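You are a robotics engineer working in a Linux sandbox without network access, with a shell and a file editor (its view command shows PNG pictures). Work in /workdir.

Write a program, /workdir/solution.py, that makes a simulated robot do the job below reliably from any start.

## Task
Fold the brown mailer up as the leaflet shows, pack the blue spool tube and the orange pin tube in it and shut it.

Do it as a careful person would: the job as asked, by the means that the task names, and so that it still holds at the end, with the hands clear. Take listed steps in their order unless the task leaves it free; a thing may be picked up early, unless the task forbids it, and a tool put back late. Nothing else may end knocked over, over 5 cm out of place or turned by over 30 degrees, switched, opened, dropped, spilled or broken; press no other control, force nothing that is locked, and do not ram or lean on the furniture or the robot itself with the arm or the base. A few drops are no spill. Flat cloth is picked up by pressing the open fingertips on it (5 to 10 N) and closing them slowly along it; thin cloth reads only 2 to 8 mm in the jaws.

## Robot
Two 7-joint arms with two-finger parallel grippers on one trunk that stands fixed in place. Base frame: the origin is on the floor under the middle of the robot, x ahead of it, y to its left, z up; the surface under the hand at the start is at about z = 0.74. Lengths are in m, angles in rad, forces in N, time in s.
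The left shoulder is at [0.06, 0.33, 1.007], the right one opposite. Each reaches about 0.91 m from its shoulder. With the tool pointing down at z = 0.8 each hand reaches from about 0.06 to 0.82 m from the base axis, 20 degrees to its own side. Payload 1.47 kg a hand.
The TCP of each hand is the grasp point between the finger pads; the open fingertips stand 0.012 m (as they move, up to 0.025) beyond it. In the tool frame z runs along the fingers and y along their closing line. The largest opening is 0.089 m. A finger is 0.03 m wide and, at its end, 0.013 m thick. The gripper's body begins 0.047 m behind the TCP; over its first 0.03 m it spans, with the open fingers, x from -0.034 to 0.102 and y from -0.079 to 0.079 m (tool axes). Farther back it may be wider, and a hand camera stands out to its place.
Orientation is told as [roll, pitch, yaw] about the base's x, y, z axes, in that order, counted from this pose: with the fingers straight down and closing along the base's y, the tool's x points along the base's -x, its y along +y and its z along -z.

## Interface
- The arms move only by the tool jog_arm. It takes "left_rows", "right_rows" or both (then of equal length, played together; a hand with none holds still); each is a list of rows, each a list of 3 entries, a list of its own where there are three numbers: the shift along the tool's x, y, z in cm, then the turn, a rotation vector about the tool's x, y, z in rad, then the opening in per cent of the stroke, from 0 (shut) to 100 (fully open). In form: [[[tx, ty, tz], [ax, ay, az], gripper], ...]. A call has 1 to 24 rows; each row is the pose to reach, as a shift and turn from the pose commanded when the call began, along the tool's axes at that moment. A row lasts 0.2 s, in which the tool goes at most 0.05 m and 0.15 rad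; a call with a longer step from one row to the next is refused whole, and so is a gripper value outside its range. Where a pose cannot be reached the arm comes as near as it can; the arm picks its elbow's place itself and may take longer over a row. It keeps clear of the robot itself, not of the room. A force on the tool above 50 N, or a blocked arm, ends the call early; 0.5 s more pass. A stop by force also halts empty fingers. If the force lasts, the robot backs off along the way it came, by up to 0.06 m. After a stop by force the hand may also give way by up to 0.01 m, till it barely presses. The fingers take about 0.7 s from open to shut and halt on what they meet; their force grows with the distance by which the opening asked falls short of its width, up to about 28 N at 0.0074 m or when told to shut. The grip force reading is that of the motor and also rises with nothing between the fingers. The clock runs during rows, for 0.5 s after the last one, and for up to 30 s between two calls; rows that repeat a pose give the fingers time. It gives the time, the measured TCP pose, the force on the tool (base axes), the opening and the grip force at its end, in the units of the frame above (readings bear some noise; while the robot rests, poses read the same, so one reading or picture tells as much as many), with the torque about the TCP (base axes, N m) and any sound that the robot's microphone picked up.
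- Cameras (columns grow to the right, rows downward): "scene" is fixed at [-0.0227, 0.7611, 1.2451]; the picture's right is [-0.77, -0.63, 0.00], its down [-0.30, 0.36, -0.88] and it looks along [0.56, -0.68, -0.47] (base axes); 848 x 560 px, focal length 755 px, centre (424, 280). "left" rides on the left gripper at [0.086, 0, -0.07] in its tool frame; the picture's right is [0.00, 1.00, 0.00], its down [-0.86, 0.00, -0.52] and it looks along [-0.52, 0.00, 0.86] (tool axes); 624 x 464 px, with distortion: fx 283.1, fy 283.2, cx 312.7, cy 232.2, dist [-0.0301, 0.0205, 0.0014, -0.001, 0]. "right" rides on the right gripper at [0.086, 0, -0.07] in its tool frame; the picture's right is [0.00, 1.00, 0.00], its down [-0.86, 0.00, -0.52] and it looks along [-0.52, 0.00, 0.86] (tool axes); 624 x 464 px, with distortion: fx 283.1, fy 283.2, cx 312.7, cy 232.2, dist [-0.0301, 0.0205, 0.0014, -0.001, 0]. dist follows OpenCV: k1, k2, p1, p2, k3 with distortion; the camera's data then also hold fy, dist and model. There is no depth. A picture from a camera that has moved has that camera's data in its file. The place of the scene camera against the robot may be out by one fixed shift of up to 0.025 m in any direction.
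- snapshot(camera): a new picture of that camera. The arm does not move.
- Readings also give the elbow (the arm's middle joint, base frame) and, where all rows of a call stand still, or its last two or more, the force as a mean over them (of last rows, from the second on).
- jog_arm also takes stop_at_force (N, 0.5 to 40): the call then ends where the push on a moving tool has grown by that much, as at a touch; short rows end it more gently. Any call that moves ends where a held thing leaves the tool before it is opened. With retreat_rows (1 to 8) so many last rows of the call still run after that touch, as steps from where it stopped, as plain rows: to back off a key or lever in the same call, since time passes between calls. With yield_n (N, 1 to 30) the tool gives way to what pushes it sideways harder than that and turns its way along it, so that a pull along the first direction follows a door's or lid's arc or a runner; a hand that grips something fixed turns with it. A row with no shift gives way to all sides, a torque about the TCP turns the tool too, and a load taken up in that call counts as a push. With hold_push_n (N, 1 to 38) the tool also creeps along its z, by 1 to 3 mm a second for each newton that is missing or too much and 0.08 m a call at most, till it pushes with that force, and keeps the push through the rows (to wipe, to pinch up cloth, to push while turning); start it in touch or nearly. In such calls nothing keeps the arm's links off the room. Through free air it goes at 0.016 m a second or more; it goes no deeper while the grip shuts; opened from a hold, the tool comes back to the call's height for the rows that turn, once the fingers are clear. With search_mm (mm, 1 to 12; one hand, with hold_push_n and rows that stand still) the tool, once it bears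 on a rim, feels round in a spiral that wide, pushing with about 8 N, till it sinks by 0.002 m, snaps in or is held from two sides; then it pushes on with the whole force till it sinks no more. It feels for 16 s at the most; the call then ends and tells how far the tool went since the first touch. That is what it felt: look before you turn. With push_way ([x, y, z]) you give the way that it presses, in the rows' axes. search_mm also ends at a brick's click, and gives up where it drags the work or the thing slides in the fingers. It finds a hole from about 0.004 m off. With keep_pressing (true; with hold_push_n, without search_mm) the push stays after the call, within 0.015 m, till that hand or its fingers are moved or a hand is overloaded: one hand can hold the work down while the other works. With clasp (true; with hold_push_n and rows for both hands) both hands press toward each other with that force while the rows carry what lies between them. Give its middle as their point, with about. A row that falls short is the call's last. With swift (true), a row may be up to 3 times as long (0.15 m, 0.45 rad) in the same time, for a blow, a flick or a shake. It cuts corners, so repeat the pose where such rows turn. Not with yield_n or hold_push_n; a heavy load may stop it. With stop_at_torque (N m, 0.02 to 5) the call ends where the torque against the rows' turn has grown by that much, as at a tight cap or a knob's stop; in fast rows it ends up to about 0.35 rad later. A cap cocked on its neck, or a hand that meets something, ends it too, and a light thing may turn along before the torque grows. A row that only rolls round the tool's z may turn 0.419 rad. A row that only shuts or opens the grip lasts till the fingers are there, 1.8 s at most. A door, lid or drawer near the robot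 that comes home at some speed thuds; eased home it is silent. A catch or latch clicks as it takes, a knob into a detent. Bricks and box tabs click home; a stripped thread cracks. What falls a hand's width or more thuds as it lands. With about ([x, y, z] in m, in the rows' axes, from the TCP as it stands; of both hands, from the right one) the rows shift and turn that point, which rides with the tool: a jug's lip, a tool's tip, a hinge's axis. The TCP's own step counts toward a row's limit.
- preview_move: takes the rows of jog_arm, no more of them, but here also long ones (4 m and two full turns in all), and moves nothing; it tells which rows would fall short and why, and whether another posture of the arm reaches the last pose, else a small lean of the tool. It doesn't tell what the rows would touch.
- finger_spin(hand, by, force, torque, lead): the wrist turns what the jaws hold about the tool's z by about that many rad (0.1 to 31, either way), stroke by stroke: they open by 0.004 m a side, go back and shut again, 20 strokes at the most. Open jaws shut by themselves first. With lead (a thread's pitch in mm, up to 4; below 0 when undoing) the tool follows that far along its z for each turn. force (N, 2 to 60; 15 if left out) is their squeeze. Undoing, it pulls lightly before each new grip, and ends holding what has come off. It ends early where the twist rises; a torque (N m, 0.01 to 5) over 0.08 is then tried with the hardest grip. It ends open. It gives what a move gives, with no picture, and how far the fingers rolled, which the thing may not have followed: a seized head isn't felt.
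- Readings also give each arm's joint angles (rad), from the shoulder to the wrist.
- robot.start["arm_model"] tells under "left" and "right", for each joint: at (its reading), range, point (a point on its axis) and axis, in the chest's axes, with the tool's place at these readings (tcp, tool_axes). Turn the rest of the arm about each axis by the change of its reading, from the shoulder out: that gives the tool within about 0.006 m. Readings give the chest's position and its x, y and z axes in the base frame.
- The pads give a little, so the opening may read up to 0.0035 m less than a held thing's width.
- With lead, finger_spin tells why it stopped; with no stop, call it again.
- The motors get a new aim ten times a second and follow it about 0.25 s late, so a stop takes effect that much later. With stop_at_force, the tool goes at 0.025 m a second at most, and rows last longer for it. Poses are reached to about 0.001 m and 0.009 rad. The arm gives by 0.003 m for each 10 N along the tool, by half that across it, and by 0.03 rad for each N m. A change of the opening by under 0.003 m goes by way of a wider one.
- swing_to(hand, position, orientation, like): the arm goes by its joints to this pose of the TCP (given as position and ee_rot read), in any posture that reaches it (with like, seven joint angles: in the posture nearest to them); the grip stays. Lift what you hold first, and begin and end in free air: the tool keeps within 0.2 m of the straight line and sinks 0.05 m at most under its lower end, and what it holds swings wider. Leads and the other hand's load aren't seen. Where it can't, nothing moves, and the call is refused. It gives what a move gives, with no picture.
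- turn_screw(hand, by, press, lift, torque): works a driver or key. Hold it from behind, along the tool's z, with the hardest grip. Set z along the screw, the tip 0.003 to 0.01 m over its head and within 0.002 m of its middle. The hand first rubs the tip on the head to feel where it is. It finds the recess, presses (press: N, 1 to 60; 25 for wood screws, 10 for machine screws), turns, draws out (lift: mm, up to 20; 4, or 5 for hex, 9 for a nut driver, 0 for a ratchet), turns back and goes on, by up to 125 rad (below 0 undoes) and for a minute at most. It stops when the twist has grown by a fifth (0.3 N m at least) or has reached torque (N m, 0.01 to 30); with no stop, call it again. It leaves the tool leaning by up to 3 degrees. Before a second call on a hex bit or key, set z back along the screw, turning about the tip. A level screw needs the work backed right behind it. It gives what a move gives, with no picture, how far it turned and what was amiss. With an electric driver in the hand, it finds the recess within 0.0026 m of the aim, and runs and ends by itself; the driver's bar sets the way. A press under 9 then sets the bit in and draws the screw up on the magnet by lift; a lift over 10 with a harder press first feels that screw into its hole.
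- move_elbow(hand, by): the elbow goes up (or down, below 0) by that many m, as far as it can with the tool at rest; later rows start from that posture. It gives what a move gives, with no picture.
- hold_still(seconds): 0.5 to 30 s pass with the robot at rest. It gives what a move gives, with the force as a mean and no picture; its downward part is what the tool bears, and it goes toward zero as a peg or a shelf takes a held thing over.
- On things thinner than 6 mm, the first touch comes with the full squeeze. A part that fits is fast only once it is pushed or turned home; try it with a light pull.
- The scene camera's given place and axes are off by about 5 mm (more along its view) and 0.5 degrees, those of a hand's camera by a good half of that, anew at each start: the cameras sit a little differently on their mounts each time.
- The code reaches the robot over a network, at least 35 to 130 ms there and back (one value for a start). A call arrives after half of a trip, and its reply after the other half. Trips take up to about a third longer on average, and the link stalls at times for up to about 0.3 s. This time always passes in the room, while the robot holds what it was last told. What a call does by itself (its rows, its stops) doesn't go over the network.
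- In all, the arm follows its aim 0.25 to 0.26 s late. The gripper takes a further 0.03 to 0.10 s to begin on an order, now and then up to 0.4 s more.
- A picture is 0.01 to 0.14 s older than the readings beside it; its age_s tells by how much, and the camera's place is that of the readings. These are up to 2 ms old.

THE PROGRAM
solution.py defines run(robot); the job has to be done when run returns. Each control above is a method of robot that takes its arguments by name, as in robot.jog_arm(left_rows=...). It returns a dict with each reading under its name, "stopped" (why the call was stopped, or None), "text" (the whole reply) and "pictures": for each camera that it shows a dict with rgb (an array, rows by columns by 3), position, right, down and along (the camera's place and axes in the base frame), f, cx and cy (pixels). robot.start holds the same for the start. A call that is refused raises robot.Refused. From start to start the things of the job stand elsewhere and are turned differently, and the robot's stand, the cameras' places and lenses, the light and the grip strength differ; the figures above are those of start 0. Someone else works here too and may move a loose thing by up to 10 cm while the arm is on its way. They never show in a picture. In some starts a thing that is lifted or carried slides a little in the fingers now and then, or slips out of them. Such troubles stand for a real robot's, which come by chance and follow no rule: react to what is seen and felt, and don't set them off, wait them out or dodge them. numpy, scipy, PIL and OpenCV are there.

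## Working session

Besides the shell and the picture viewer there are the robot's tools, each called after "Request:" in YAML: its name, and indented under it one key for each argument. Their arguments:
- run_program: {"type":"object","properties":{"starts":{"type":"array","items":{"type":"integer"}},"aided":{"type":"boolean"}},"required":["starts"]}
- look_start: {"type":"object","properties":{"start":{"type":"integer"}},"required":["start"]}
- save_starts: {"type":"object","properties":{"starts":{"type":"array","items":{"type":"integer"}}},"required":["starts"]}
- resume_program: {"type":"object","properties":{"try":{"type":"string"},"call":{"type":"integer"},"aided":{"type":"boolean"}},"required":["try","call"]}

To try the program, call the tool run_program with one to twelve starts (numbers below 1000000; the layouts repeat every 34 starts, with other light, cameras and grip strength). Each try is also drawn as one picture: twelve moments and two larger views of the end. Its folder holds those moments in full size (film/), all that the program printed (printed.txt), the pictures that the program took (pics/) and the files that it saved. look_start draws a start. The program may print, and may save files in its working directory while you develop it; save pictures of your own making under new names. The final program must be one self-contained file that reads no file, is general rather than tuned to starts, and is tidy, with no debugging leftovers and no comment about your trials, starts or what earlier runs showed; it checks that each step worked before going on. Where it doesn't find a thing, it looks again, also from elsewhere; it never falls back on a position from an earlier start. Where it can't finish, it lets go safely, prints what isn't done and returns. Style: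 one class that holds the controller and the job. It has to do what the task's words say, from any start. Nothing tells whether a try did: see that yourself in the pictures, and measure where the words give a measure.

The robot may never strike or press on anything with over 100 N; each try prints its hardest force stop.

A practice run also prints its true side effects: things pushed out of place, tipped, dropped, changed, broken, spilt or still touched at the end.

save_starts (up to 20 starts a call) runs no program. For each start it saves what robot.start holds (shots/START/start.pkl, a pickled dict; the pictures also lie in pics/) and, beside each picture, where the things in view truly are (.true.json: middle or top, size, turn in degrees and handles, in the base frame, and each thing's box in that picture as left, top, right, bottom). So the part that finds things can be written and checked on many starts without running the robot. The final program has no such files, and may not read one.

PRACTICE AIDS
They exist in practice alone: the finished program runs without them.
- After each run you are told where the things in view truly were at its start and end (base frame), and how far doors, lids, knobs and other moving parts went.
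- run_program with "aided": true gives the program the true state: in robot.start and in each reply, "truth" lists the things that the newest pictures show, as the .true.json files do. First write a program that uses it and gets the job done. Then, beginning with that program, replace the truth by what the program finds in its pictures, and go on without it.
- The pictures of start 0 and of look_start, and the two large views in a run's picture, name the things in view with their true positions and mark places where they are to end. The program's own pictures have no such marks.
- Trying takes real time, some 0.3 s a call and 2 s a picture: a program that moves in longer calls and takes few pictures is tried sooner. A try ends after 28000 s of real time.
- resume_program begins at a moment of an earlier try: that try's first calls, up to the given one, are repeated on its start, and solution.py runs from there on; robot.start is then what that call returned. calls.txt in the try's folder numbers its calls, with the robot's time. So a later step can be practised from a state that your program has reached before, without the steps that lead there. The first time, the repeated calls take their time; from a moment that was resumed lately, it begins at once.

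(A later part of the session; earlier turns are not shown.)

```bash
cd /workdir; cat src/c2_ctl.py src/d_vis.py
```

```text
class MailerJob:
    """The controller and the job.

    Steps are written for the mailer's left side, with the left hand working and the right hand
    helping. With side set to "right" they are mirrored and the hands change roles.
    """

    def __init__(self, robot):
        self.robot = robot
        self.reading = robot.start
        self.aimed = {}
        for hand, sign in zip(HANDS, (1, -1)):
            way = bearing(to_room(self.reading[hand + "_position"])[:2] - shoulder(hand))
            self.aimed[hand] = pose(UP, spin=way + sign * np.degrees(self.reading[hand + "_joint angles"][6]))
            self.aimed[hand] = self.measured(hand)
        self.tint = {}
        self.mounts = np.zeros(MOUNT_SLACK.shape)
        self.mounts_known = np.diag(MOUNT_SLACK.ravel() ** -2)
        self.state = np.zeros(len(MODEL.names) + 2)
        self.side = "left"
        self.holder = None
        self.tubes = {}
        self.edge = self.sides = self.clear = self.home = self.stand = None

    # Moving

    @property
    def worker(self):
        return self.side

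    @property
    def helper(self):
        return "right" if self.side == "left" else "left"

    def panel(self, name):
        return MODEL.names.index(name if name in MODEL.names else f"{self.side} {name}")

    def fold(self, name):
        return self.state[self.panel(name) + 2]

    def in_room(self, p):
        return carried(p if self.side == "left" else mirrored(p), self.state[:2], self.state[2])

    def in_mailer(self, p):
        p = carried(moved(p, -self.state[0], -self.state[1]), (0, 0), -self.state[2])
        return p if self.side == "left" else mirrored(p)

    def gap(self, hand):
        return min(OPEN, 1000 * self.reading[hand + "_finger_gap"])

    def force(self, hand):
        return TO_ROOM @ self.reading[hand + "_wrist_force"]

    def measured(self, hand):
        axes = TO_ROOM @ Rotation.from_euler("xyz", self.reading[hand + "_ee_rot"]).as_matrix() @ TOOL_DOWN
        tip = to_room(self.reading[hand + "_position"]) + axes[:, 2] * tip_length(self.gap(hand))
        return pose_from_axes(tip, axes, self.gap(hand), self.aimed[hand][5])

    def resume(self):
        """After a stop the hands are aimed at where they stand."""
        for hand in HANDS:
            self.aimed[hand] = opened(self.measured(hand), self.aimed[hand][6])

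    def jog(self, ways, speed=40, turn_rate=7.5, hold=0, **options):
        """Take hands together through their lists of room poses, by speed mm and turn_rate degrees a row."""
        rows = {hand: [self.aimed[hand]] for hand in ways}
        for index in range(max(map(len, ways.values()))):
            legs = {hand: (rows[hand][-1], way[min(index, len(way) - 1)]) for hand, way in ways.items()}
            count = 1 + int(max(max(np.linalg.norm(tcp(b)[0] - tcp(a)[0]) / speed, np.linalg.norm((b - a)[:3]) / speed,
                                    np.linalg.norm((b - a)[3:6]) / turn_rate, abs(b[6] - a[6]) / 25)
                                for a, b in legs.values()))
            for hand, (a, b) in legs.items():
                rows[hand] += list(np.linspace(a, b, count + 1)[1:])
        rows = {hand: way[1:] + way[-1:] * hold for hand, way in rows.items()}
        for first in range(0, max(map(len, rows.values())), 24):
            orders = {}
            for hand, way in rows.items():
                place, axes = tcp(self.aimed[hand])
                orders[hand + "_rows"] = [[(axes.T @ (tcp(p)[0] - place) / 10).tolist(),
                                           Rotation.from_matrix(axes.T @ tcp(p)[1]).as_rotvec().tolist(),
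                                           float(np.clip(100 * p[6] / OPEN, 0, 100))] for p in way[first:first + 24]]
            self.reading = self.robot.jog_arm(**orders, **options)
            self.aimed.update({hand: way[first:first + 24][-1] for hand, way in rows.items()})
            if self.reading["stopped"] or "out of reach" in self.reading["text"]:
                self.resume()
                raise Setback(self.reading["stopped"] or "out of reach")

    def swing(self, hand, p):
        """Take a hand through free air to a room pose, with its elbow upright."""
        p = opened(p, self.aimed[hand][6])
        if abs(p - self.aimed[hand]).max() < 1.5:
            return
        place, axes = tcp(p)
        try:
            self.reading = self.robot.swing_to(
                hand=hand, position=(TO_ROOM.T @ place / 1000 + TABLE).tolist(), like=posture(hand, p)[0].tolist(),
                orientation=Rotation.from_matrix(TO_ROOM.T @ axes @ TOOL_DOWN).as_euler("xyz").tolist())
        except self.robot.Refused:
            self.jog({hand: [p]})
            return
        self.aimed[hand] = p
        if self.reading["stopped"]:
            self.resume()
            raise Setback(self.reading["stopped"])

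    def move(self, work=None, assist=None, **options):
        """Jog the working and the helping hand through a pose, or a list of poses, in the mailer's frame."""
        self.jog({hand: [self.in_room(p) for p in np.atleast_2d(way)]
                  for hand, way in ((self.worker, work), (self.helper, assist)) if way is not None}, **options)

    def reach(self, work=None, assist=None):
        """Swing the hands to poses in the mailer's frame."""
        for hand, p in ((self.worker, work), (self.helper, assist)):
            if p is not None:
                self.swing(hand, self.in_room(p))

    def pose_of(self, hand):
        return self.in_mailer(self.aimed[hand])

    def wait(self, seconds):
        self.reading = self.robot.hold_still(seconds=seconds)

    def back_off(self, *hands):
        """Draw hands back along their fingers and then up, clear of everything."""
        for hand in hands:
            for _ in range(3):
                p = self.aimed[hand]
                loose = opened(p, min(OPEN, self.gap(hand) + 10)) if self.gap(hand) > 2 else p
                back = moved(loose, *(-np.clip(130 - p[2], 30, 70) * tcp(p)[1][:, 2]))
                try:
                    self.jog({hand: [loose, loose, back]}, speed=12)
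                    self.jog({hand: [raised(back, max(0, 150 - back[2]))]})
                    break
                except Setback:
                    continue

    def achieve(self, what, done, step, check, tries=3):
        """Do a step and check on it until it is done."""
        for _ in range(tries):
            if done():
                return
            try:
                step()
            except Setback:
                self.back_off(*(hand for hand in HANDS if hand != self.holder))
            check()
        if not done():
            raise Unfinished(what)

    def crease(self, name, step, rest, enough, *hands):
        """Do a step until a panel, which it should leave at rest degrees, stays at enough or more."""
        guesses = [{name: angle} for angle in (rest, *range(0, 125, 20))]
        self.achieve(f"the {name} panel does not stay folded", lambda: self.fold(name) >= enough, step,
                     lambda: self.look(*(hands or (self.worker,)), guesses=guesses))

    # Seeing

    def view(self, camera, picture=None):
        """A picture as maps of colours, with the pixels that the robot leaves free."""
        picture = picture or self.robot.snapshot(camera=camera)["pictures"][camera]
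        focal, centre = vec(picture["f"], picture.get("fy", picture["f"])), vec(picture["cx"], picture["cy"])
        lens = np.array([[focal[0], 0, centre[0]], [0, focal[1], centre[1]], [0, 0, 1]])
        rgb = cv2.undistort(np.ascontiguousarray(picture["rgb"]), lens, vec(*picture.get("dist", [0] * 5)))
        tint = self.tint.setdefault(camera, card_tint(rgb))
        red, yellow, light = tints(rgb)
        red, yellow = red - tint[0], yellow - tint[1]
        axes = TO_ROOM @ np.array([picture[key] for key in ("right", "down", "along")]).T
        view = SimpleNamespace(camera=camera, focal=focal, centre=centre, red=red, yellow=yellow, light=light,
                               mount=(to_room(picture["position"]), Rotation.from_matrix(axes).as_matrix()))
        self.aim(view)
        view.card = ramp(red, -0.24, -0.04) * ramp(red, 0.3, 0.18)
        view.dark = ramp(cv2.morphologyEx(light, cv2.MORPH_BLACKHAT, np.ones((11, 11))), 0.05, 0.5)
        hidden = np.ones(red.shape, np.uint8)
        hidden[3:-3, 3:-3] = 0
        for shape in self.robot_shapes():
            outline = shadow(view, shape)
            if outline is not None:
                cv2.fillConvexPoly(hidden, outline, 1)
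        view.free = 1 - cv2.dilate(hidden, np.ones((7, 7), np.uint8)).astype(np.float32)
        return view

    def aim(self, view):
        """Place a view's camera where it was found to sit on its mount."""
        eye, axes = view.mount
        error = self.mounts[CAMERAS.index(view.camera)]
        view.eye, view.axes = eye + axes @ error[:3], axes @ turn(error[3:])

    def robot_shapes(self):
        ball = np.array([p / np.linalg.norm(p) for p in corners(*[(-1, 0, 1)] * 3) if p.any()])
        shapes = []
        for hand in HANDS:
            shapes += hand_shapes(self.measured(hand))
            tip, tool, joints, _ = forward(hand, self.reading[hand + "_joint angles"])
            chain = [to_room(p) for p in (SHOULDERS[hand] - 0.3 * UP, *joints[1:5], joints[6], tip - 0.15 * tool[:, 2])]
            for a, b, radius in zip(chain, chain[1:], (85, 85, 80, 75, 70, 52)):
                shapes.append(np.r_[a + radius * ball, b + radius * ball])
        return shapes

    def fit(self, views, state, slack, calibrate=False):
        """Fit the mailer's state to the views; slack tells how far each part of it may be off.

        Gives the state and, for each edge point in view, its panel, whether it is part of the
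        outline and whether it was found. With calibrate the cameras' mounts are fitted too.
        """
        size = len(state)
        start = np.r_[state, self.mounts.ravel()]
        known = block_diag(np.diag(slack ** -2.0), self.mounts_known + (0 if calibrate else 1e8) * np.eye(self.mounts.size))
        values = start.copy()
        for reach in (16, 12, 8, 5, 3, 2, 2):
            frames = panel_frames(values[:size])
            matches = [match_edges(view, frames, reach) for view in views]
            rows = np.concatenate([edge_slopes(view, frames, match) for view, match in zip(views, matches)])
            offset, quality, grain, panel, outline = (np.concatenate([getattr(match, key) for match in matches])
                                                      for key in ("offset", "quality", "grain", "panel", "outline"))
            weight = 0.2 * ramp(quality, 0.15, 0.5) / (0.5 + (0.6 / grain) ** 2)
            step = np.zeros(len(values))
            for _ in range(5):
                misfit = (offset - rows @ step) / (0.4 + 0.25 * reach / grain)
                weighted = rows.T * (weight / (1 + misfit ** 2) ** 2)
                normal = weighted @ rows + known
                step = np.linalg.solve(normal, weighted @ offset - known @ (values - start))
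            values += step
            self.mounts = values[size:].reshape(self.mounts.shape).copy()
            for view in views:
                self.aim(view)
        if calibrate:
            self.mounts_known = np.linalg.inv(np.linalg.inv(normal)[size:, size:])
        found = (quality > 0.25) & (abs(offset) < 1.2 + 1.2 / grain)
        return SimpleNamespace(state=values[:size], panel=panel, found=found,
                               share=found[outline].sum() / (outline.sum() + 5))

    def search(self, views, state, spans, steps):
        """The state, shifted and turned within spans, whose panels best cover card in the views."""
        points = on_panels(panel_frames(np.r_[0, 0, 0, state[3:]]), MODEL.face_panel, MODEL.face)
        maps = [cv2.GaussianBlur((view.card - 0.6) * view.free, (0, 0), 2) for view in views]
        best = state[:3]
        for _ in range(2):
            xs, ys, yaws = (b + np.arange(-(a // s), a // s + 1) * s for b, a, s in zip(best, spans, steps))
            places = corners(xs, ys, (0,))
            scores = np.array([sum(sample(image, project(view, places[:, None] + points @ turn_z(yaw).T)[0]).sum(1)
                                   for view, image in zip(views, maps)) for yaw in yaws])
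            i, j = np.unravel_index(scores.argmax(), scores.shape)
            best = np.r_[places[j, :2], yaws[i]]
            spans, steps = vec(*steps) * 1.4, vec(*steps) / 3
        return np.r_[best[:2], wrap(best[2]), state[3:]]

    def track(self, views, guesses=({},), calibrate=False):
        """Update the mailer's state from views. The guesses say how its panels may have been folded."""
        last = self.state.copy()
        last[3:] *= abs(last[3:]) > 6
        for lost in (False, True):
            fits = []
            for guess in guesses:
                state, slack = last.copy(), np.r_[10, 10, 4, np.where(last[3:], 5, 1.5)]
                changed = [self.panel(name) for name in guess]
                for panel, angle in zip(changed, guess.values()):
                    state[panel + 2], slack[panel + 2] = angle, 20
                if lost:
                    state = self.search(views, state, (130, 130, 40), (26, 26, 13))
                fits.append(self.fit(views, state, slack))
                telling = fits[-1].found[MODEL.carries[fits[-1].panel][:, changed].any(1)]
                if fits[-1].share > 0.75 and (not changed or telling.sum() > 0.7 * len(telling) + 2):
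                    del fits[:-1]
                    break
            best = max(fits, key=lambda fit: (fit.found - 0.5).sum())
            if best.share > 0.6:
                self.state = (self.fit(views, best.state, slack, True) if calibrate else best).state
                return
        raise Setback("the mailer is not to be seen")

    def outlook(self, hand):
        """The room pose from which a hand's camera looks down on its side of the mailer."""
        p = pose((-165, 0, 140), (-20, 0), 0, self.aimed[hand][6])
        return carried(p if hand == "left" else mirrored(p), self.state[:2], self.state[2])

    def look(self, *hands, guesses=({},), calibrate=False):
        """Find the mailer from the outlooks of these hands, and from higher up if that fails."""
        for height in (0, 70):
            for hand in hands:
                self.swing(hand, raised(self.outlook(hand), height))
            views = [self.view(camera) for camera in (*hands, "scene")]
            try:
                self.track(views, guesses, calibrate)
                return views
            except Setback as setback:
                trouble = str(setback)
        raise Unfinished(trouble)

    def tube_in(self, views, tube, height=0):
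        """The place of a tube in the views, or None."""
        blobs = [blob for view in views for blob in tube_blobs(view, tube)
                 if self.sides[0] - 40 < blob.place[0] < self.sides[1] + 40 and self.edge - 60 < blob.place[1] < 1100]
        groups = [[b for b in blobs if np.linalg.norm(b.place - a.place) < 60] for a in blobs]
        if not groups:
            return None
        group = max(groups, key=lambda group: sum(min(blob.size, 1) for blob in group))
        largest = {blob.view.camera: blob for blob in sorted(group, key=lambda blob: blob.size)}
        place, misfit = fit_tube(tube, list(largest.values()), height)
        return place if misfit < 3 else None
```

```bash
cd /workdir; cat src/e_lay.py
```

```text
    # Finding the things and laying them out

    def survey(self):
        """Find the blank, calibrate the cameras on it from two sides, and map the table."""
        slack = np.r_[30, 30, 15, np.full(16, 0.3)]
        for ahead in (470, 560, 420):
            self.mounts, self.mounts_known = 0 * self.mounts, np.diag(MOUNT_SLACK.ravel() ** -2)
            self.bring({"left": pose((-200, ahead, 300), (0, 10), -90), "right": pose((200, ahead, 300), (0, 10), 270)})
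            overview = [self.view(camera) for camera in CAMERAS]
            state = self.search(overview, np.r_[0, 580, 0, 0 * self.state[3:]], (420, 240, 180), (30, 30, 15))
            first = self.fit(overview, state, slack, True)
            x, y = np.clip(first.state[:2], (-120, 480), (120, 600))
            self.bring({"left": pose((x - 150, y, 220), spin=90), "right": pose((x + 150, y, 220), spin=90)})
            views = [self.view(camera) for camera in CAMERAS]
            second = self.fit(views, first.state, slack, True)
            if min(first.share, second.share) > 0.75:
                break
        else:
            raise Unfinished("no flat blank is to be seen")
        self.state = second.state
        for view in overview:
            self.aim(view)
        self.map_table(overview + views, views[:2])

    def map_table(self, views, facing_robot):
        """Find the table's edge and ends, what of it is clear, and the place for folding."""
        xs, ys = GRID[0, :, 0], GRID[:, 0, 1]
        near = cells_showing(facing_robot, *TABLE_TINT)[:, abs(xs) < 450]
        self.edge = np.median(ys[near.argmax(0)[near.any(0)]]) - CELL / 2
        table = cells_showing(views, *TABLE_TINT)
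        self.sides = xs[table[(ys > self.edge) & (ys < self.edge + 250)].mean(0) > 0.3][[0, -1]]
        self.clear = table | cells_showing(views, 0, 0) & grown(mailer_footprint(self.state), 10, 10)
        for tube in (BLUE, ORANGE):
            self.tubes[tube.name] = place = self.find_tube(tube, views)
            self.clear |= grown(footprint(tube_corners(tube, place)), 25, 25)
        self.clear = cv2.morphologyEx(self.clear, cv2.MORPH_CLOSE, np.ones((7, 7), np.uint8))
        self.clear[ys < self.edge] = 0
        blocked = (ys > self.edge + 280) & (self.clear[:, abs(xs + 40) < 75].mean(1) < 0.8)
        self.home = vec(-40, max(self.edge + 40, min(self.edge + 78, ys[blocked].min() - 275, 412)), 0)
        self.stand = vec(-40, max(445, self.home[1]), 0)

    def wedged(self, place):
        """How deep the blank's far end lies under something that stands on the table."""
        under = mailer_footprint(np.r_[place, self.state[3:]]) & (1 - self.clear) & (GRID[..., 1] > place[1] + 190)
        depth = CELL * under.sum(0).max()
        return depth if depth > CELL and abs(place[2]) < 40 and place[1] > self.home[1] + 10 else 0

    def next_stroke(self, place):
        """Where one stroke takes the blank: first toward the table's edge, then round its middle."""
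        def middle(p):
            return p[:2] + 55 * vec(-sin(p[2]), cos(p[2]))

        if self.wedged(place):
            return place + vec(sin(place[2]), -cos(place[2]), 0) * min(self.wedged(place) + 40, place[1] - self.home[1])
        shift, swivel = middle(self.home) - middle(place), np.clip(-place[2], -45, 45)
        if shift[1] < -25 and (abs(swivel) > 8 or abs(shift[0]) > 40):
            shift[0] = swivel = 0
        goal = np.r_[middle(place) + shift / max(1, np.linalg.norm(shift) / 130), place[2] + swivel]
        return np.r_[2 * goal[:2] - middle(goal), goal[2]]

    def needed_room(self):
        """The cells that the blank sweeps on its way home, and that the hands need round it there."""
        cells = footprint(corners((-330, 330), (self.home[1] - self.stand[1] - 110, 135), (0,)) + self.stand)
        place = self.state[:3]
        for _ in range(7):
            goal = self.next_stroke(place)
            for between in np.linspace(place, goal, 8):
                cells |= mailer_footprint(np.r_[between, self.state[3:]])
            place = goal
        return cells

    def in_the_way(self, tube):
        place = self.tubes[tube.name]
        return (grown(footprint(tube_corners(tube, place)), 20, 20) & self.needed_room()).any()

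    def parking_place(self, tube):
        """The nearest place where a tube, pointing ahead, is out of the way and easy to reach."""
        bad = grown(self.needed_room(), 50, tube.length / 2 + 35) | grown(1 - self.clear, 60, tube.length / 2 + 25)
        if tube.hand == "right":
            bad |= GRID[..., 0] > self.sides[1] - 105
        distance = np.linalg.norm(GRID[..., :2] - shoulder(tube.hand), axis=2)
        cost = np.linalg.norm(GRID[..., :2] - self.tubes[tube.name][:2], axis=2)
        cost[(bad > 0) | (distance > 670) | (distance < 340) | (GRID[..., 0] * shoulder(tube.hand)[0] < 0)] = np.inf
        if np.isinf(cost.min()):
            raise Unfinished(f"there is no room to put the {tube.name} aside")
        return np.r_[GRID[np.unravel_index(cost.argmin(), cost.shape)][:2], 90, 0]

    def park(self, tube):
        """Move a tube that lies in the way, or too far off for an upright hand."""
        def done():
            return not self.in_the_way(tube) and np.linalg.norm(self.tubes[tube.name][:2] - shoulder(tube.hand)) < 690

        def step():
            goal = self.parking_place(tube)
            held = self.pick(tube, by_ends=False)
            pitch = np.degrees(np.arcsin(tcp(held)[1][2, 0]))
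            down = pose((goal[0], goal[1], held[2] + 1), (0, -pitch), 90, held[6])
            self.swing(tube.hand, raised(down, 55))
            self.set_down(tube, [raised(down, 15)], down, 50)
            self.jog({tube.hand: [raised(self.aimed[tube.hand], 110)]})

        def check():
            self.tubes[tube.name] = self.find_tube(tube, [self.view(tube.hand)])

        self.achieve(f"the {tube.name} is in the way", done, step, check, 5)

    def rake(self):
        """Draw a wedged blank out, with a finger of each hand behind a side panel."""
        start, goal = self.state[:3].copy(), self.next_stroke(self.state[:3])
        ways = {}
        for hand, x in zip(HANDS, (-180, 180)):
            spot = carried(pose((x, 75, 0)), start[:2], start[2])
            finger = touching((x, 46 + FINGER, 0), UP, (0, -max(10, np.linalg.norm(reaching_lean(hand, spot)))), 90)
            ways[hand] = [carried(moved(finger, y=14), start[:2], start[2]), carried(finger, goal[:2], goal[2])]
        self.bring({hand: raised(way[0], 110) for hand, way in ways.items()})
        self.jog({hand: [raised(way[0], 14)] for hand, way in ways.items()}, hold=1)
        self.jog(ways, speed=6, hold=1)
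        self.jog({hand: [moved(way[1], 0, 4, 15), raised(way[1], 140)] for hand, way in ways.items()})
        self.state[:3] = goal

    def drag(self):
        """Slide the flat blank one stroke toward home, under a finger of each hand."""
        start = self.state[:3].copy()
        goal = self.next_stroke(start)
        goal += np.clip(0.2 * (goal - start), (-12, -12, -5), (12, 12, 5))
        spots = [(x * k, y) for x, y in ((120, 0), (180, 0), (50, 0), (55, -80), (108, -76), (55, 80), (108, 78),
                                         (45, 160), (100, 165)) for k in (-1, 1)]

        def ends(spot):
            return np.array([place[:2] + turn_z(place[2])[:2, :2] @ spot for place in (start, goal)])

        def merit(pair):
            left, right = map(ends, pair)
            far = max(np.linalg.norm(way - shoulder(hand), axis=1).max() for hand, way in zip(HANDS, (left, right)))
            near = min(left[:, 1].min(), right[:, 1].min())
            return (min((right - left)[:, 0].min(), 235) - 4 * max(0, max(self.edge + 30, 380) - near)
                    - max(0, far - 660) - 0.1 * abs(ends(np.mean(pair, 0) - (0, 20)) - (start[:2], goal[:2])).max()
                    - 0.05 * np.linalg.norm(np.subtract(*pair)))

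        ways = {}
        for hand, spot in zip(HANDS, max(((a, b) for a in spots for b in spots), key=merit)):
            lean = reaching_lean(hand, ends(spot)[0])
            way = [carried(pose((*spot, 3)), place[:2], place[2]) for place in np.linspace(start, goal, 5)]
            ways[hand] = [touching(p[:3], UP, lean, 90 + p[5] - (start[2] + goal[2]) / 2) for p in way]
        self.bring({hand: raised(way[0], 110) for hand, way in ways.items()})
        self.jog({hand: [raised(way[0], 12)] for hand, way in ways.items()}, hold=1)
        self.jog({hand: [raised(way[0], -6)] for hand, way in ways.items()}, speed=6, hold=1)
        self.jog({hand: [raised(p, -6) for p in way[1:]] for hand, way in ways.items()}, speed=12, turn_rate=3.5, hold=1)
        self.jog({hand: [raised(way[-1], 15), raised(way[-1], 140)] for hand, way in ways.items()})
        self.state[:3] = start + 0.82 * (goal - start)

    def bring(self, poses):
        """Take both hands to room poses side by side, first the one that moves away from the other."""
        order = HANDS if poses["left"][0] < self.aimed["left"][0] else HANDS[::-1]
        for hand in order:
            self.swing(hand, poses[hand])

    def lay_out(self):
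        """Put the tubes aside and the blank square to the table's edge, with its front wall over it."""
        def done():
            return (abs(self.state[:3] - self.home) < (10, 5, 2)).all()

        def step():
            for tube in (BLUE, ORANGE):
                self.park(tube)
            if self.wedged(self.state[:3]):
                self.rake()
            else:
                self.drag()

        def check():
            views = [self.view(camera) for camera in CAMERAS]
            try:
                self.track(views, calibrate=True)
            except Setback:
                self.survey()

        for tube in (BLUE, ORANGE):
            self.park(tube)
        self.achieve("the blank does not slide into place", done, step, check, 12)
        self.look(*HANDS, calibrate=True)

    # Handling the tubes

    def find_tube(self, tube, views):
        """The place of a tube, from these views or else from further ones."""
        sign = np.sign(shoulder(tube.hand)[0])
        for x, y in ((300, 480), (150, 620), (350, 620), (50, 480), (None, None)):
            place = self.tube_in(views, tube)
            if place is not None:
                return place
            if x:
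                self.jog({tube.hand: [raised(self.aimed[tube.hand], max(0, 260 - self.aimed[tube.hand][2]))]})
                self.swing(tube.hand, pose((sign * x, y, 290), (0, 0), 90 + 180 * sign))
                views = [self.view(camera) for camera in CAMERAS]
        raise Unfinished(f"the {tube.name} is not to be seen")

    def pick(self, tube, by_ends):
        """Take a tube from the table by its sides or its ends, and lift it. Gives the pose of the grip."""
        hand, width = tube.hand, tube.length if by_ends else TUBE_WIDTH
        easy = 53 if hand == "left" else 127

        def grip(gap):
            place = self.tubes[tube.name]
            lean = reaching_lean(hand, place)
            spin = easy + wrap(place[2] + 90 * by_ends - easy, 180)
            axes = tool_axes(lean, spin)
            height = max(10, 6 + FINGER * abs(axes[2, 0]) + (gap / 2 + 7) * abs(axes[2, 1]))
            return pose(np.r_[place[:2], 13] + axes[:, 2] * (height - 13) / axes[2, 2], lean, spin, gap)

        def back(p, distance):
            return moved(p, *(-distance * tcp(p)[1][:, 2]))

        wide = OPEN if by_ends else 55
        for distance in (120, 55, 55, 55):
            before = self.tubes[tube.name]
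            if distance > 100 or np.linalg.norm((back(grip(wide), distance) - self.aimed[hand])[:6]) > 90:
                self.swing(hand, back(grip(wide), 120))
            self.jog({hand: [back(grip(wide), distance)]}, hold=1)
            self.tubes[tube.name] = self.find_tube(tube, [self.view(hand)])
            if distance < 100 and np.linalg.norm(self.tubes[tube.name][:2] - before[:2]) < 6:
                break
        self.jog({hand: [back(grip(wide), 26)]}, hold=1)
        self.jog({hand: [grip(wide)]}, stop_at_force=8)
        self.jog({hand: [grip(width - 8)]}, speed=4, hold=4)
        if abs(self.gap(hand) - width) > 4:
            raise Setback("the grip missed")
        held = self.aimed[hand]
        self.jog({hand: [raised(held, 60)]}, speed=20)
        return held

    def set_down(self, tube, way, down, gap):
        """Lower a held tube along a way of room poses until it is down, and open to gap."""
        hand = tube.hand
        self.jog({hand: way}, speed=20, hold=1)
        if self.gap(hand) < down[6] + 3:
            raise Setback("the tube slipped out")
        try:
            self.jog({hand: [down]}, stop_at_force=10)
        except Setback:
            if self.aimed[hand][2] > down[2] + 15:
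                raise
        self.jog({hand: [opened(self.aimed[hand], gap)]}, hold=3)

    def in_box(self, tube):
        """The corners of a tube in the mailer's frame."""
        return (tube_corners(tube, self.tubes[tube.name]) - np.r_[self.state[:2], 0]) @ turn_z(self.state[2])

    def pack(self, tube):
        """Lay the blue tube along the box's middle, or the orange one before it."""
        hand = self.side = tube.hand

        def done():
            return (abs(self.in_box(tube).mean(0)[:2]) < (60, 45)).all()

        def step():
            gap = self.pick(tube, by_ends=tube is ORANGE)[6]
            self.jog({hand: [raised(self.aimed[hand], 50)]})
            self.track([self.view(self.helper), self.view("scene")])
            if tube is BLUE:
                self.reach(pose((-220, -40, 120), (0, -10), 0))
                way = [pose((0, y, z), (0, -24), 0, gap) for y, z in ((-17, 105), (-7, 70), (6, 40), (11, 27))]
                wide = 33
            else:
                self.reach(pose((-220, -40, 120), (0, 0), -90))
                y = np.clip(self.in_box(BLUE)[:, 1].min() - 22, -29, -22)
                way = [pose((0, y - back, z), (0, -4), -90, gap) for back, z in ((6, 100), (3, 70), (0, 28), (0, 14))]
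                wide = OPEN
            way = [self.in_room(p) for p in way]
            self.set_down(tube, way[:-1], way[-1], wide)
            self.jog({hand: [opened(p, wide) for p in way[1::-1]]}, speed=20)
            self.move(pose((-190, -40, 150), (0, 0), self.pose_of(hand)[5], wide))

        def check():
            self.look(*HANDS)
            self.move(pose((-100, -10, 130), (-10, -5), 0))
            views = [self.view(hand)]
            self.move(pose((-165, 0, 140), (-20, 0), 0))
            inside = self.tube_in(views, tube, 2 * HALF)
            self.tubes[tube.name] = self.find_tube(tube, views) if inside is None else inside

        self.achieve(f"the {tube.name} is not in the box", done, step, check, 5)
```

```bash
cd /workdir; cat src/f_fold.py
```

```text
    # The front and back walls

    def crease_back(self):
        """Hold the back wall down, lift the floor by its overhanging end, then press the floor flat again."""
        def floor(angle):
            point = vec(-15, 51.5, HALF) + turn_x(-angle) @ vec(0, -33, HALF)
            return touching(point, turn_x(-angle) @ UP, (0, 0.45 * angle), 90)

        def lift(angle, bite=0):
            return hook(51.5, 161.4, angle, np.interp(angle, (15, 50), (14, 28)), bite)

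        hold = touching((15, 88, 3), UP, (0, 22), 90)
        self.reach(assist=moved(lift(0), 30, -12, 120))
        self.reach(raised(hold, 90))
        self.move([raised(hold, 40), raised(hold, 8)], [moved(lift(0), 0, -12, 50), moved(lift(0), 0, -12)], hold=1)
        self.move(raised(hold, -10), speed=6, hold=1)
        self.move(assist=lift(0, 3), speed=6, hold=1)
        self.move(assist=[lift(angle, 3) for angle in (5, 10, 15, 20, 30, 40, 50, 62, 75, 88, 100)], speed=20, hold=1)
        self.wait(4.5)
        self.move(assist=[lift(angle) for angle in (85, 70, 55, 42)] + [moved(lift(42), y=-35)])
        self.move([raised(hold, 15), moved(floor(48), 0, 6, 6)], moved(lift(42), y=-55))
        self.move([floor(angle) for angle in (48, 36, 24, 12, 0)], speed=8)
        self.move(raised(floor(0), -7), pose((70, -115, 140), (0, -20), 270), speed=12, hold=1)
        self.holder = self.worker

    def fold_front(self):
        """Hook the front wall from under the table's edge and bend it well over, so that it springs back upright."""
        def lift(angle, depth=14, bite=0):
            over = max(0, angle - 90)
            return hook(-51.5, 58.4, angle, depth, bite, 38 + 0.15 * over, 27 + 0.22 * over)

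        start = max(0, self.fold("front") - 4)
        self.reach(assist=moved(lift(start), 30, -15, 110))
        self.move(assist=[moved(lift(start), 0, -15, 50), moved(lift(start), 0, -12)], hold=1)
        self.move(assist=lift(start, bite=5), speed=6, hold=1)
        self.move(assist=[lift(a, bite=6 - a / 10) for a in (10, 20, 30, 45, 60) if a > start]
                  + [lift(a, 12) for a in (75, 90, 105, 120, 135, 144)], speed=12, hold=2)
        self.wait(8)
        self.move(assist=[lift(120), lift(95), lift(78), moved(lift(78), 0, -10, 10), moved(lift(78), 80, -10, 65)])

    def fold_back(self):
        """Hold a side panel down and push the back wall, with the lid on it, up and well over."""
        def push(angle, radius, depth=0, x=15, lean=8):
            return mirrored_in_y(hook(-51.5, radius, angle, depth, 0, x, lean))

        def lift(angle, depth=56):
            return push(angle, 210.5, depth, -35 + 0.7 * (angle - 44), -4 + 0.23 * max(0, angle - 62))

        start = self.fold("back") + 2
        hold = touching((170, -5, 3), UP, (15, 0), 0)
        behind = moved(lift(start, 52), y=14)
        above = raised(behind, 78) - vec(0, 0, 0, 0, 8, 0, 0)
        if self.holder:
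            self.holder = None
            self.move([raised(self.pose_of(self.worker), 110), pose((-35, 120, 185), (0, -10), 90), above])
        else:
            self.reach(moved(above, -150))
            self.move(above)
        self.reach(assist=pose((170, -15, 110), (15, 0), 0))
        self.move(behind, raised(hold, 8), hold=1)
        self.move(assist=raised(hold, -7), speed=6, hold=1)
        self.move([lift(a) for a in (start, 52, 62, 74, 80, 90, 100, 114) if a >= start], speed=25, hold=1)
        self.move([push(117, 120), push(120, 70)], speed=15, hold=1)
        self.move([push(a, 70) for a in (128, 136, 146, 156)], speed=8, hold=2)
        self.wait(8)
        away = moved(push(92, 150), 0, 30, 10)
        self.move([push(140, 70), push(125, 70), push(112, 80), push(108, 150), push(92, 150), away])
        self.move([moved(away, -90, 0, 30), pose((-215, 60, 170), (0, 0), 90)], raised(hold, 110))

    def raise_walls(self):
        self.move(*(opened(self.pose_of(hand), 0) for hand in HANDS))
        self.crease("back", self.crease_back, 42, 25, "right")
        self.crease("front", self.fold_front, 85, 74, "right")
        self.crease("back", self.fold_back, 90, 85, *HANDS)

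    def hold_front(self, x=45, z=16, lean=12):
        """Pinch the front wall with the helping hand and bear down on it."""
        def grip(gap=0, y=0):
            return pose((x, y - 51.5, z), (lean, 0), 0, gap)

        def step():
            wide = grip(36, -np.clip(45 * cos(self.fold("front")), -5, 9))
            self.reach(assist=moved(wide, 70, -10, 125 - z))
            self.move(assist=[moved(wide, 15, 0, 90 - z), moved(wide, 13, 0, 75 - z), wide], speed=25, hold=1)
            self.move(assist=[grip(20, -1), grip()], speed=5, hold=3)
            if not 1 < self.gap(self.helper) < 7:
                raise Setback("the fingers missed the wall")
            self.move(assist=raised(grip(), -4), speed=6, hold=2)
            self.holder = self.helper

        self.achieve("the front wall cannot be gripped", lambda: self.holder, step,
                     lambda: self.look(self.worker, guesses=({"front": 90}, {})))

    def release_front(self):
        loose = opened(raised(self.pose_of(self.helper), 4), 24)
        self.move(assist=[opened(loose, 0), loose], hold=2)
        over = moved(loose, 0.2 * (78 - loose[2]), 0, 78 - loose[2])
        self.move(assist=[over, pose((130, -70, 115), (5, 0), 0, 24), pose((200, -50, 140), (5, 0), 0)], speed=30)
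        self.holder = None

    def slide_to(self, place):
        """Slide the mailer by its held front wall."""
        grip = self.pose_of(self.helper)
        self.move(assist=raised(grip, 6))
        self.state[:3] = place
        self.move(assist=raised(grip, 6), speed=12, turn_rate=2.5)
        self.move(assist=grip, speed=6, hold=1)

    # The ears

    def back_ear(self, angle, height, radius, wall=85):
        """A point on the outer face of the back ear, and the normal there."""
        axes = turn_x(wall) @ turn_y(angle)
        return vec(-85, 51.5, HALF) + axes @ vec(-radius, height, -HALF), -axes[:, 2]

    def crease_back_ear(self):
        """Break the back ear's crease from behind, low down, so that the wall does not go with it."""
        def push(angle):
            def at(*values):
                return np.interp(angle, (0, 30, 55, 90, 125), values)

            lean, spin = (at(-36, -42, -36, -40, -44), at(24, 4, -8, -17, -17)), at(186, 212, 205, 180, 180)
            if angle > 40:
                return touching(*self.back_ear(angle, at(0, 0, 16, 23, 26), at(0, 0, 42, 37, 37), at(0, 0, 90, 86, 86)),
                                lean, spin)
            point = self.back_ear(angle, at(17, 16, 16, 0, 0), 43, at(85, 88, 88, 0, 0))[0]
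            return pose(point, lean, spin, contact=(FINGER, -12.7, -5))

        behind = moved(push(0), y=12 - 43 * sin(min(0, self.fold("back ear"))))
        self.reach(pose((-230, 20, 130), (-10, 0), 170))
        self.move([moved(behind, -45, 0, 60), moved(behind, -25, 0, 5), behind], hold=1)
        self.move([push(a) for a in (0, 10, 20, 30, 40, 55, 70, 85, 100, 116)], speed=12, hold=12)
        self.move([push(a) for a in (100, 80, 62)] + [moved(push(62), -30, 0, 30), pose((-200, -10, 125), (-5, 0), 180)])

    def press_back_ear(self):
        """Bend the back ear far over with an upright finger, so that it stays square."""
        def push(angle):
            return touching(*self.back_ear(angle, 13, 27), (1, np.interp(angle, (60, 120), (-26, -21))), -75)

        start = np.clip(self.fold("back ear") + 4, 50, 80)
        before = moved(push(start), -8, -4)
        self.reach(pose((-170, -10, 110), (0, -10), -75))
        self.move([moved(before, -5, -25, 60), before], hold=1)
        self.move([push(a) for a in (start + 8, 90, 110, 130, 145, 158)], speed=12, hold=6)
        self.wait(5)
        self.move([push(130), push(105), push(85), moved(push(85), -10), moved(push(85), -12, -25, 60),
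                   pose((-170, -15, 115), (-5, -10), -60)])

    def square_back(self):
        """Push the back wall upright by the lid's wing."""
        def push(y):
            return pose((-122, y + 8, 112), (-22, 0), 0)

        self.reach(pose((-190, 10, 120), (-15, 0), 0))
        self.move([pose((-190, 100, 120), (-22, 0), 0), push(100)])
        self.move(push(54), speed=15, hold=3)
        self.move([push(80), pose((-200, 90, 120), (-22, 0), 0), pose((-200, 0, 130), (-15, 0), 0)])

    def fold_front_ear(self):
        def push(angle):
            axes = turn_z(-angle)
            return touching(vec(-85, -52, 34) + axes @ vec(-30, -HALF, 0), -axes[:, 1],
                            (-14, np.interp(angle, (20, 90), (0, -15))), 175)

        start = np.clip(self.fold("front ear") - 5, 0, 70)
        before = moved(push(start), -14 * sin(start), -14 * cos(start))
        self.reach(pose((-190, -30, 115), (-10, 0), 175))
        self.move([raised(before, 50), before], hold=1)
        self.move([push(a) for a in (start, 20, 40, 60, 80, 100, 120, 140, 158) if a >= start], speed=15, hold=16)
        self.move([push(a) for a in (135, 110, 85, 70)] + [moved(push(70), -20, -10, 45),
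                                                          pose((-190, -30, 115), (-10, 0), 175)])

    # The side walls

    def lift_side(self):
        """Roll the blank on its far side, get a finger under the side panel and crease it."""
        def lift(angle, depth, bite=0):
            axes = turn_y(angle)
            end = vec(-88.3, -22, HALF) + axes @ vec(bite - 123.3, 0, -HALF)
            way = vec(-sin(35), 0, cos(35)) if angle < 55 else -axes[:, 0]
            return pose(end - depth * way, (-35, 0), 0, contact=(FINGER, 0, 0))

        down = self.pose_of(self.helper)
        level = raised(down, 4)
        roll, pivot = (7.5, 88) if self.fold(f"{self.helper} outer") > 45 else (5.3, 212)
        rolled = np.r_[vec(pivot, 0, 0) + turn_y(roll) @ (level[:3] - (pivot, 0, 0)), level[3] + roll, level[4:]]
        under = raised(lift(0, 15, 4), 33)
        self.reach(pose((-220, -10, 110), (-20, 0), 0))
        self.move([moved(under, -20, 10, 50), moved(under, -25)], [level, rolled], hold=1)
        try:
            self.move(under, speed=8, hold=1)
            self.move([lift(25, 15, 5), lift(35, 15, 5), lift(40, 17, 5)], [(level + rolled) / 2, level, down],
                      speed=8, hold=4)
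        except Setback:
            self.move(assist=down, speed=8)
            raise
        self.move([lift(a, 20, 3) for a in (50, 60, 75, 85, 96)], speed=20, hold=10)
        self.move([lift(a, 20) for a in (70, 50, 42)] + [moved(lift(42, 20), -14), moved(lift(42, 20), -16, 0, 70)])

    def roll_side(self):
        """Stand the outer wall up, roll the inner wall over the ears and squeeze it until its tab clicks in."""
        def behind_end(outer, top, depth=16):
            def along(angle):
                return vec(-cos(angle), 0, sin(angle))

            total = outer + top
            normal = vec(-sin(total), 0, -cos(total))
            spin, gap = np.interp(total, (46, 90, 180), (-52, -62, -82)), np.interp(top, (30, 90), (30, 62))
            end = vec(-88.3, -4, HALF) + 59 * along(outer) + 6.7 * along(outer + top / 2) + 57.6 * along(total)
            if total < 90:
                finger = touching(end + HALF * normal - depth * UP, vec(-1, 0, 0), (0, 0), spin)
            else:
                finger = touching(end + HALF * normal - depth * along(total), normal, (0, 0), spin)
            return opened(moved(finger, gap / 2 * sin(spin), -gap / 2 * cos(spin)), gap)

        def jaws(z, gap, outside=-89.5):
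            return pose((outside + gap / 2, -8, z), (0, 0), -90, gap)

        start = np.clip(self.fold("outer"), 35, 58)
        before = moved(behind_end(start, 0, 24), -18)
        self.reach(moved(before, 0, 0, 70))
        self.move([moved(before, -5, 0, 30), before])
        self.move([behind_end(start, 0, 24), behind_end(60, 0, 21), behind_end(75, 0, 18), behind_end(90, 0)],
                  speed=20, hold=3)
        self.move([behind_end(91, top) for top in (15, 30, 45, 60, 75, 90)], speed=10, hold=5)
        self.move([jaws(44, 54, -93), jaws(27, 43)], speed=8, hold=3)
        self.move([jaws(19, 32), jaws(18, 26)], speed=4, hold=3)
        self.move([jaws(19, 18), jaws(20, 10), opened(jaws(20, 10), 0)], speed=3, hold=4)
        self.move(opened(jaws(20, 10), 5.5), hold=4)
        self.move([opened(jaws(z, 10), 5.5) for z in (10, 5)], speed=4, hold=4)
        self.move([opened(jaws(16, 10), 5.5), opened(jaws(16, 10), 24), opened(jaws(76, 10), 24)])
        top = pose((-84, -8, 62), (0, 0), -90)
        self.move([raised(top, 14), raised(top, 8)], hold=2)
        self.move(raised(top, -8), speed=3, hold=3)
        self.move([raised(top, 20), moved(top, -80, 0, 60)])

    def build_side(self, side):
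        """Fold in both ears of one side and lock its double wall over them."""
        self.side = side
        self.hold_front()
        if (abs(self.state[:3] - self.stand) > (25, 15, 6)).any():
            self.slide_to(self.stand)
            self.look(self.worker)
        self.crease("back ear", self.crease_back_ear, 58, 42)
        self.crease("back ear", self.press_back_ear, 85, 78)
        self.crease("back", self.square_back, 89, 85)
        self.crease("front ear", self.fold_front_ear, 85, 78)
        self.crease("outer", self.lift_side, 46, 30)
        self.crease("back", self.square_back, 89, 85)
        shapes = [dict(zip(("outer", "top", "inner"), angles)) for angles in ((90, 90, 90), (51, 54, 40), (48, 0, 0))]
        self.achieve(f"the {side} wall does not lock", lambda: self.fold("outer") > 78, self.roll_side,
                     lambda: self.look(self.worker, guesses=shapes))
        for name in ("outer", "top", "inner", "front ear", "back ear"):
            self.state[self.panel(name) + 2] = 90
        if side == "right":
            self.slide_to(vec(-20, max(490, self.edge + 52), 0))
        self.release_front()
        self.look(*HANDS)

    # The lid

    def fold_wing(self):
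        """Bend a wing of the upright lid far over, so that it stays square."""
        def push(angle):
            def at(*values):
                return np.interp(angle, (0, 30, 60, 90, 130, 165), values)

            axes = turn_z(angle)
            point = vec(-77, 51.5, 60.6 + at(47, 47, 50, 52, 55, 55)) + axes @ vec(-at(45, 45, 40, 38, 38, 38), HALF, 0)
            lean, spin = (at(-28, -34, -36, -40, -45, -45), at(18, 4, -6, -12, -18, -24)), at(186, 210, 200, 185, 180, 180)
            if angle <= 30:
                return pose(point, lean, spin, contact=(FINGER, -12.7, -5))
            return touching(point, axes[:, 1], lean, spin)

        behind = moved(push(0), y=14)
        self.reach(pose((-200, 40, 150), (-15, 0), 180))
        self.move([moved(behind, -50, 0, 10), behind], hold=1)
        self.move([push(a) for a in (0, 10, 20, 30, 45, 60, 75, 90, 110, 130, 145, 160)], speed=12, hold=4)
        self.wait(5)
        self.move([push(135), push(110), push(88), moved(push(88), -60, 0, 30), pose((-200, 0, 160), (-10, 0), 180)])

    def crease_flap(self):
        """Pinch the tuck flap from the side and turn it forward."""
        lid = turn_x(self.fold("back") + self.fold("lid") - 90)

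        def pinch(angle, gap=0, x=-56):
            point = vec(x, 51.5, 60.6) + lid @ (99.4 * UP + turn_x(angle) @ (28 * UP))
            return pose_from_axes(point, lid @ turn_x(angle) @ turn_y(-80) @ TOOL_DOWN, gap, 180 - 0.85 * angle)

        start = max(0, self.fold("flap"))
        self.reach(raised(pinch(start, x=-135), 15))
        self.move([pinch(start, 30, -110), pinch(start, 30)], hold=1)
        self.move([pinch(start, 15), pinch(start)], speed=5, hold=3)
        self.move([pinch(a) for a in (start, 10, 20, 30, 45, 60, 72) if a >= start], turn_rate=4, hold=8)
        self.move([pinch(55), pinch(40), pinch(40, 24), pinch(40, 24, -135), pinch(40, 0, -160)])

    def prepare_lid(self, side):
        self.side = side
        self.hold_front(30, 36, 5)
        self.crease("wing", self.fold_wing, 90, 80)
        if side == "left":
            self.crease("flap", self.crease_flap, 35, 22)
        self.release_front()
        self.look(*HANDS)

    def tuck_in(self):
        """Shut the lid with open jaws: the front finger folds the flap in while the rear one drives the lid."""
        hinge = vec(26, 51.5, 60.6)

        def on_flap(lid, flap, radius=37):
            """The lid stands at lid degrees from shut; the front finger is radius from the flap's crease."""
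            tilt = lid - flap
            lean = (-12, np.interp(tilt, (-85, -48, 5, 55), (-19, -12, 4, 14)))
            axes, normal, lid_normal = tool_axes(lean, 180), turn_x(-tilt) @ UP, turn_x(-lid) @ UP
            inner = normal @ axes[:, 1] > 0
            point = (hinge + turn_x(-lid) @ vec(0, -99.4, 0) + turn_x(-tilt) @ vec(0, -radius - 7 * inner, HALF)
                     + normal * FINGER * abs(normal @ axes[:, 0]) + 7 * inner * axes[:, 1])
            gap = 56
            if lid < 55:
                gap = (lid_normal @ (hinge - point) + np.interp(lid, (28, 38), (0, 2))
                       + FINGER * abs(lid_normal @ axes[:, 0])) / (lid_normal @ axes[:, 1])
            return pose(point, lean, 180, gap, (0, -gap / 2, 0))

        def on_lid(lid, radius, lean):
            normal = turn_x(-lid) @ UP
            lift = HALF + FINGER * abs(normal @ tool_axes((-12, lean), 180)[:, 0])
            return pose(hinge + turn_x(-lid) @ vec(0, -radius, lift), (-12, lean), 180, 52, (0, 26, 0))

        press = pose((97, -15, 62.9), (20, 0), 0)
        self.reach(assist=moved(press, 80, 0, 70))
        self.move(assist=[moved(press, 10, 0, 30), raised(press, 6)], hold=1)
        self.move(assist=raised(press, -11), speed=5, hold=2)
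        above = on_flap(180 - self.fold("back") - self.fold("lid"), self.fold("flap"))
        self.reach(pose((-170, 30, 240), (-10, 0), 180))
        self.move([pose((-60, 40, 260), (-10, 0), 180), raised(above, 45), raised(above, 10)], hold=1)
        self.move([above] + [on_flap(*a) for a in ((88, 45), (87, 55), (87, 65), (86, 75), (85, 85))], speed=8, hold=3)
        self.move([on_flap(*a) for a in ((75, 85), (62, 85), (50, 85), (38, 86))], speed=8, hold=3)
        self.move([on_flap(36, 98), on_flap(35, 111)], speed=8, hold=3)
        last = on_flap(16, 103, 18)
        self.move([on_flap(31, 112, 36), on_flap(27, 112, 34), on_flap(22, 110, 27), last], speed=6, hold=3)
        radius = np.linalg.norm((last[:3] + tcp(last)[1][:, 1] * last[6] / 2 - hinge)[1:])
        self.move([on_lid(lid, radius, lean) for lid, lean in ((15, -15), (8, -8), (0, -2), (-4, 0), (-7, 0))],
                  speed=4, hold=2)
        self.wait(6)
        self.move(raised(on_lid(0, radius, 0), 60), speed=8)
        self.move(pose((-170, 0, 160), (0, 0), 180), [raised(press, 30), pose((190, 0, 160), (0, 0), 0)])

    def shut(self):
        self.side = "left"
        shapes = [{"lid": lid, "flap": flap} for lid, flap in ((90, 90), (70, 85), (45, 60), (20, 50), (0, 35))]
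        self.achieve("the lid does not stay shut", lambda: self.fold("lid") > 84, self.tuck_in,
                     lambda: self.look(*HANDS, guesses=shapes))

    # The job

    def stages(self):
        return [("find the things", self.survey),
                ("lay out the blank", self.lay_out),
                ("raise the front and back walls", self.raise_walls),
                ("lock the left wall", lambda: self.build_side("left")),
                ("lock the right wall", lambda: self.build_side("right")),
                ("pack the blue spool tube", lambda: self.pack(BLUE)),
                ("pack the orange pin tube", lambda: self.pack(ORANGE)),
                ("fold the right wing", lambda: self.prepare_lid("right")),
                ("fold the left wing and the flap", lambda: self.prepare_lid("left")),
                ("shut the lid", self.shut)]

    def run(self):
        stages = self.stages()
        for index, (_, stage) in enumerate(stages):
            try:
                stage()
            except (Unfinished, Setback, self.robot.Refused) as trouble:
                self.back_off(*HANDS)
                print(f"Stopped: {trouble}. Not done: {', '.join(name for name, _ in stages[index:])}.")
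                return
        print("The mailer is folded, packed and shut.")


def run(robot):
    MailerJob(robot).run()
```

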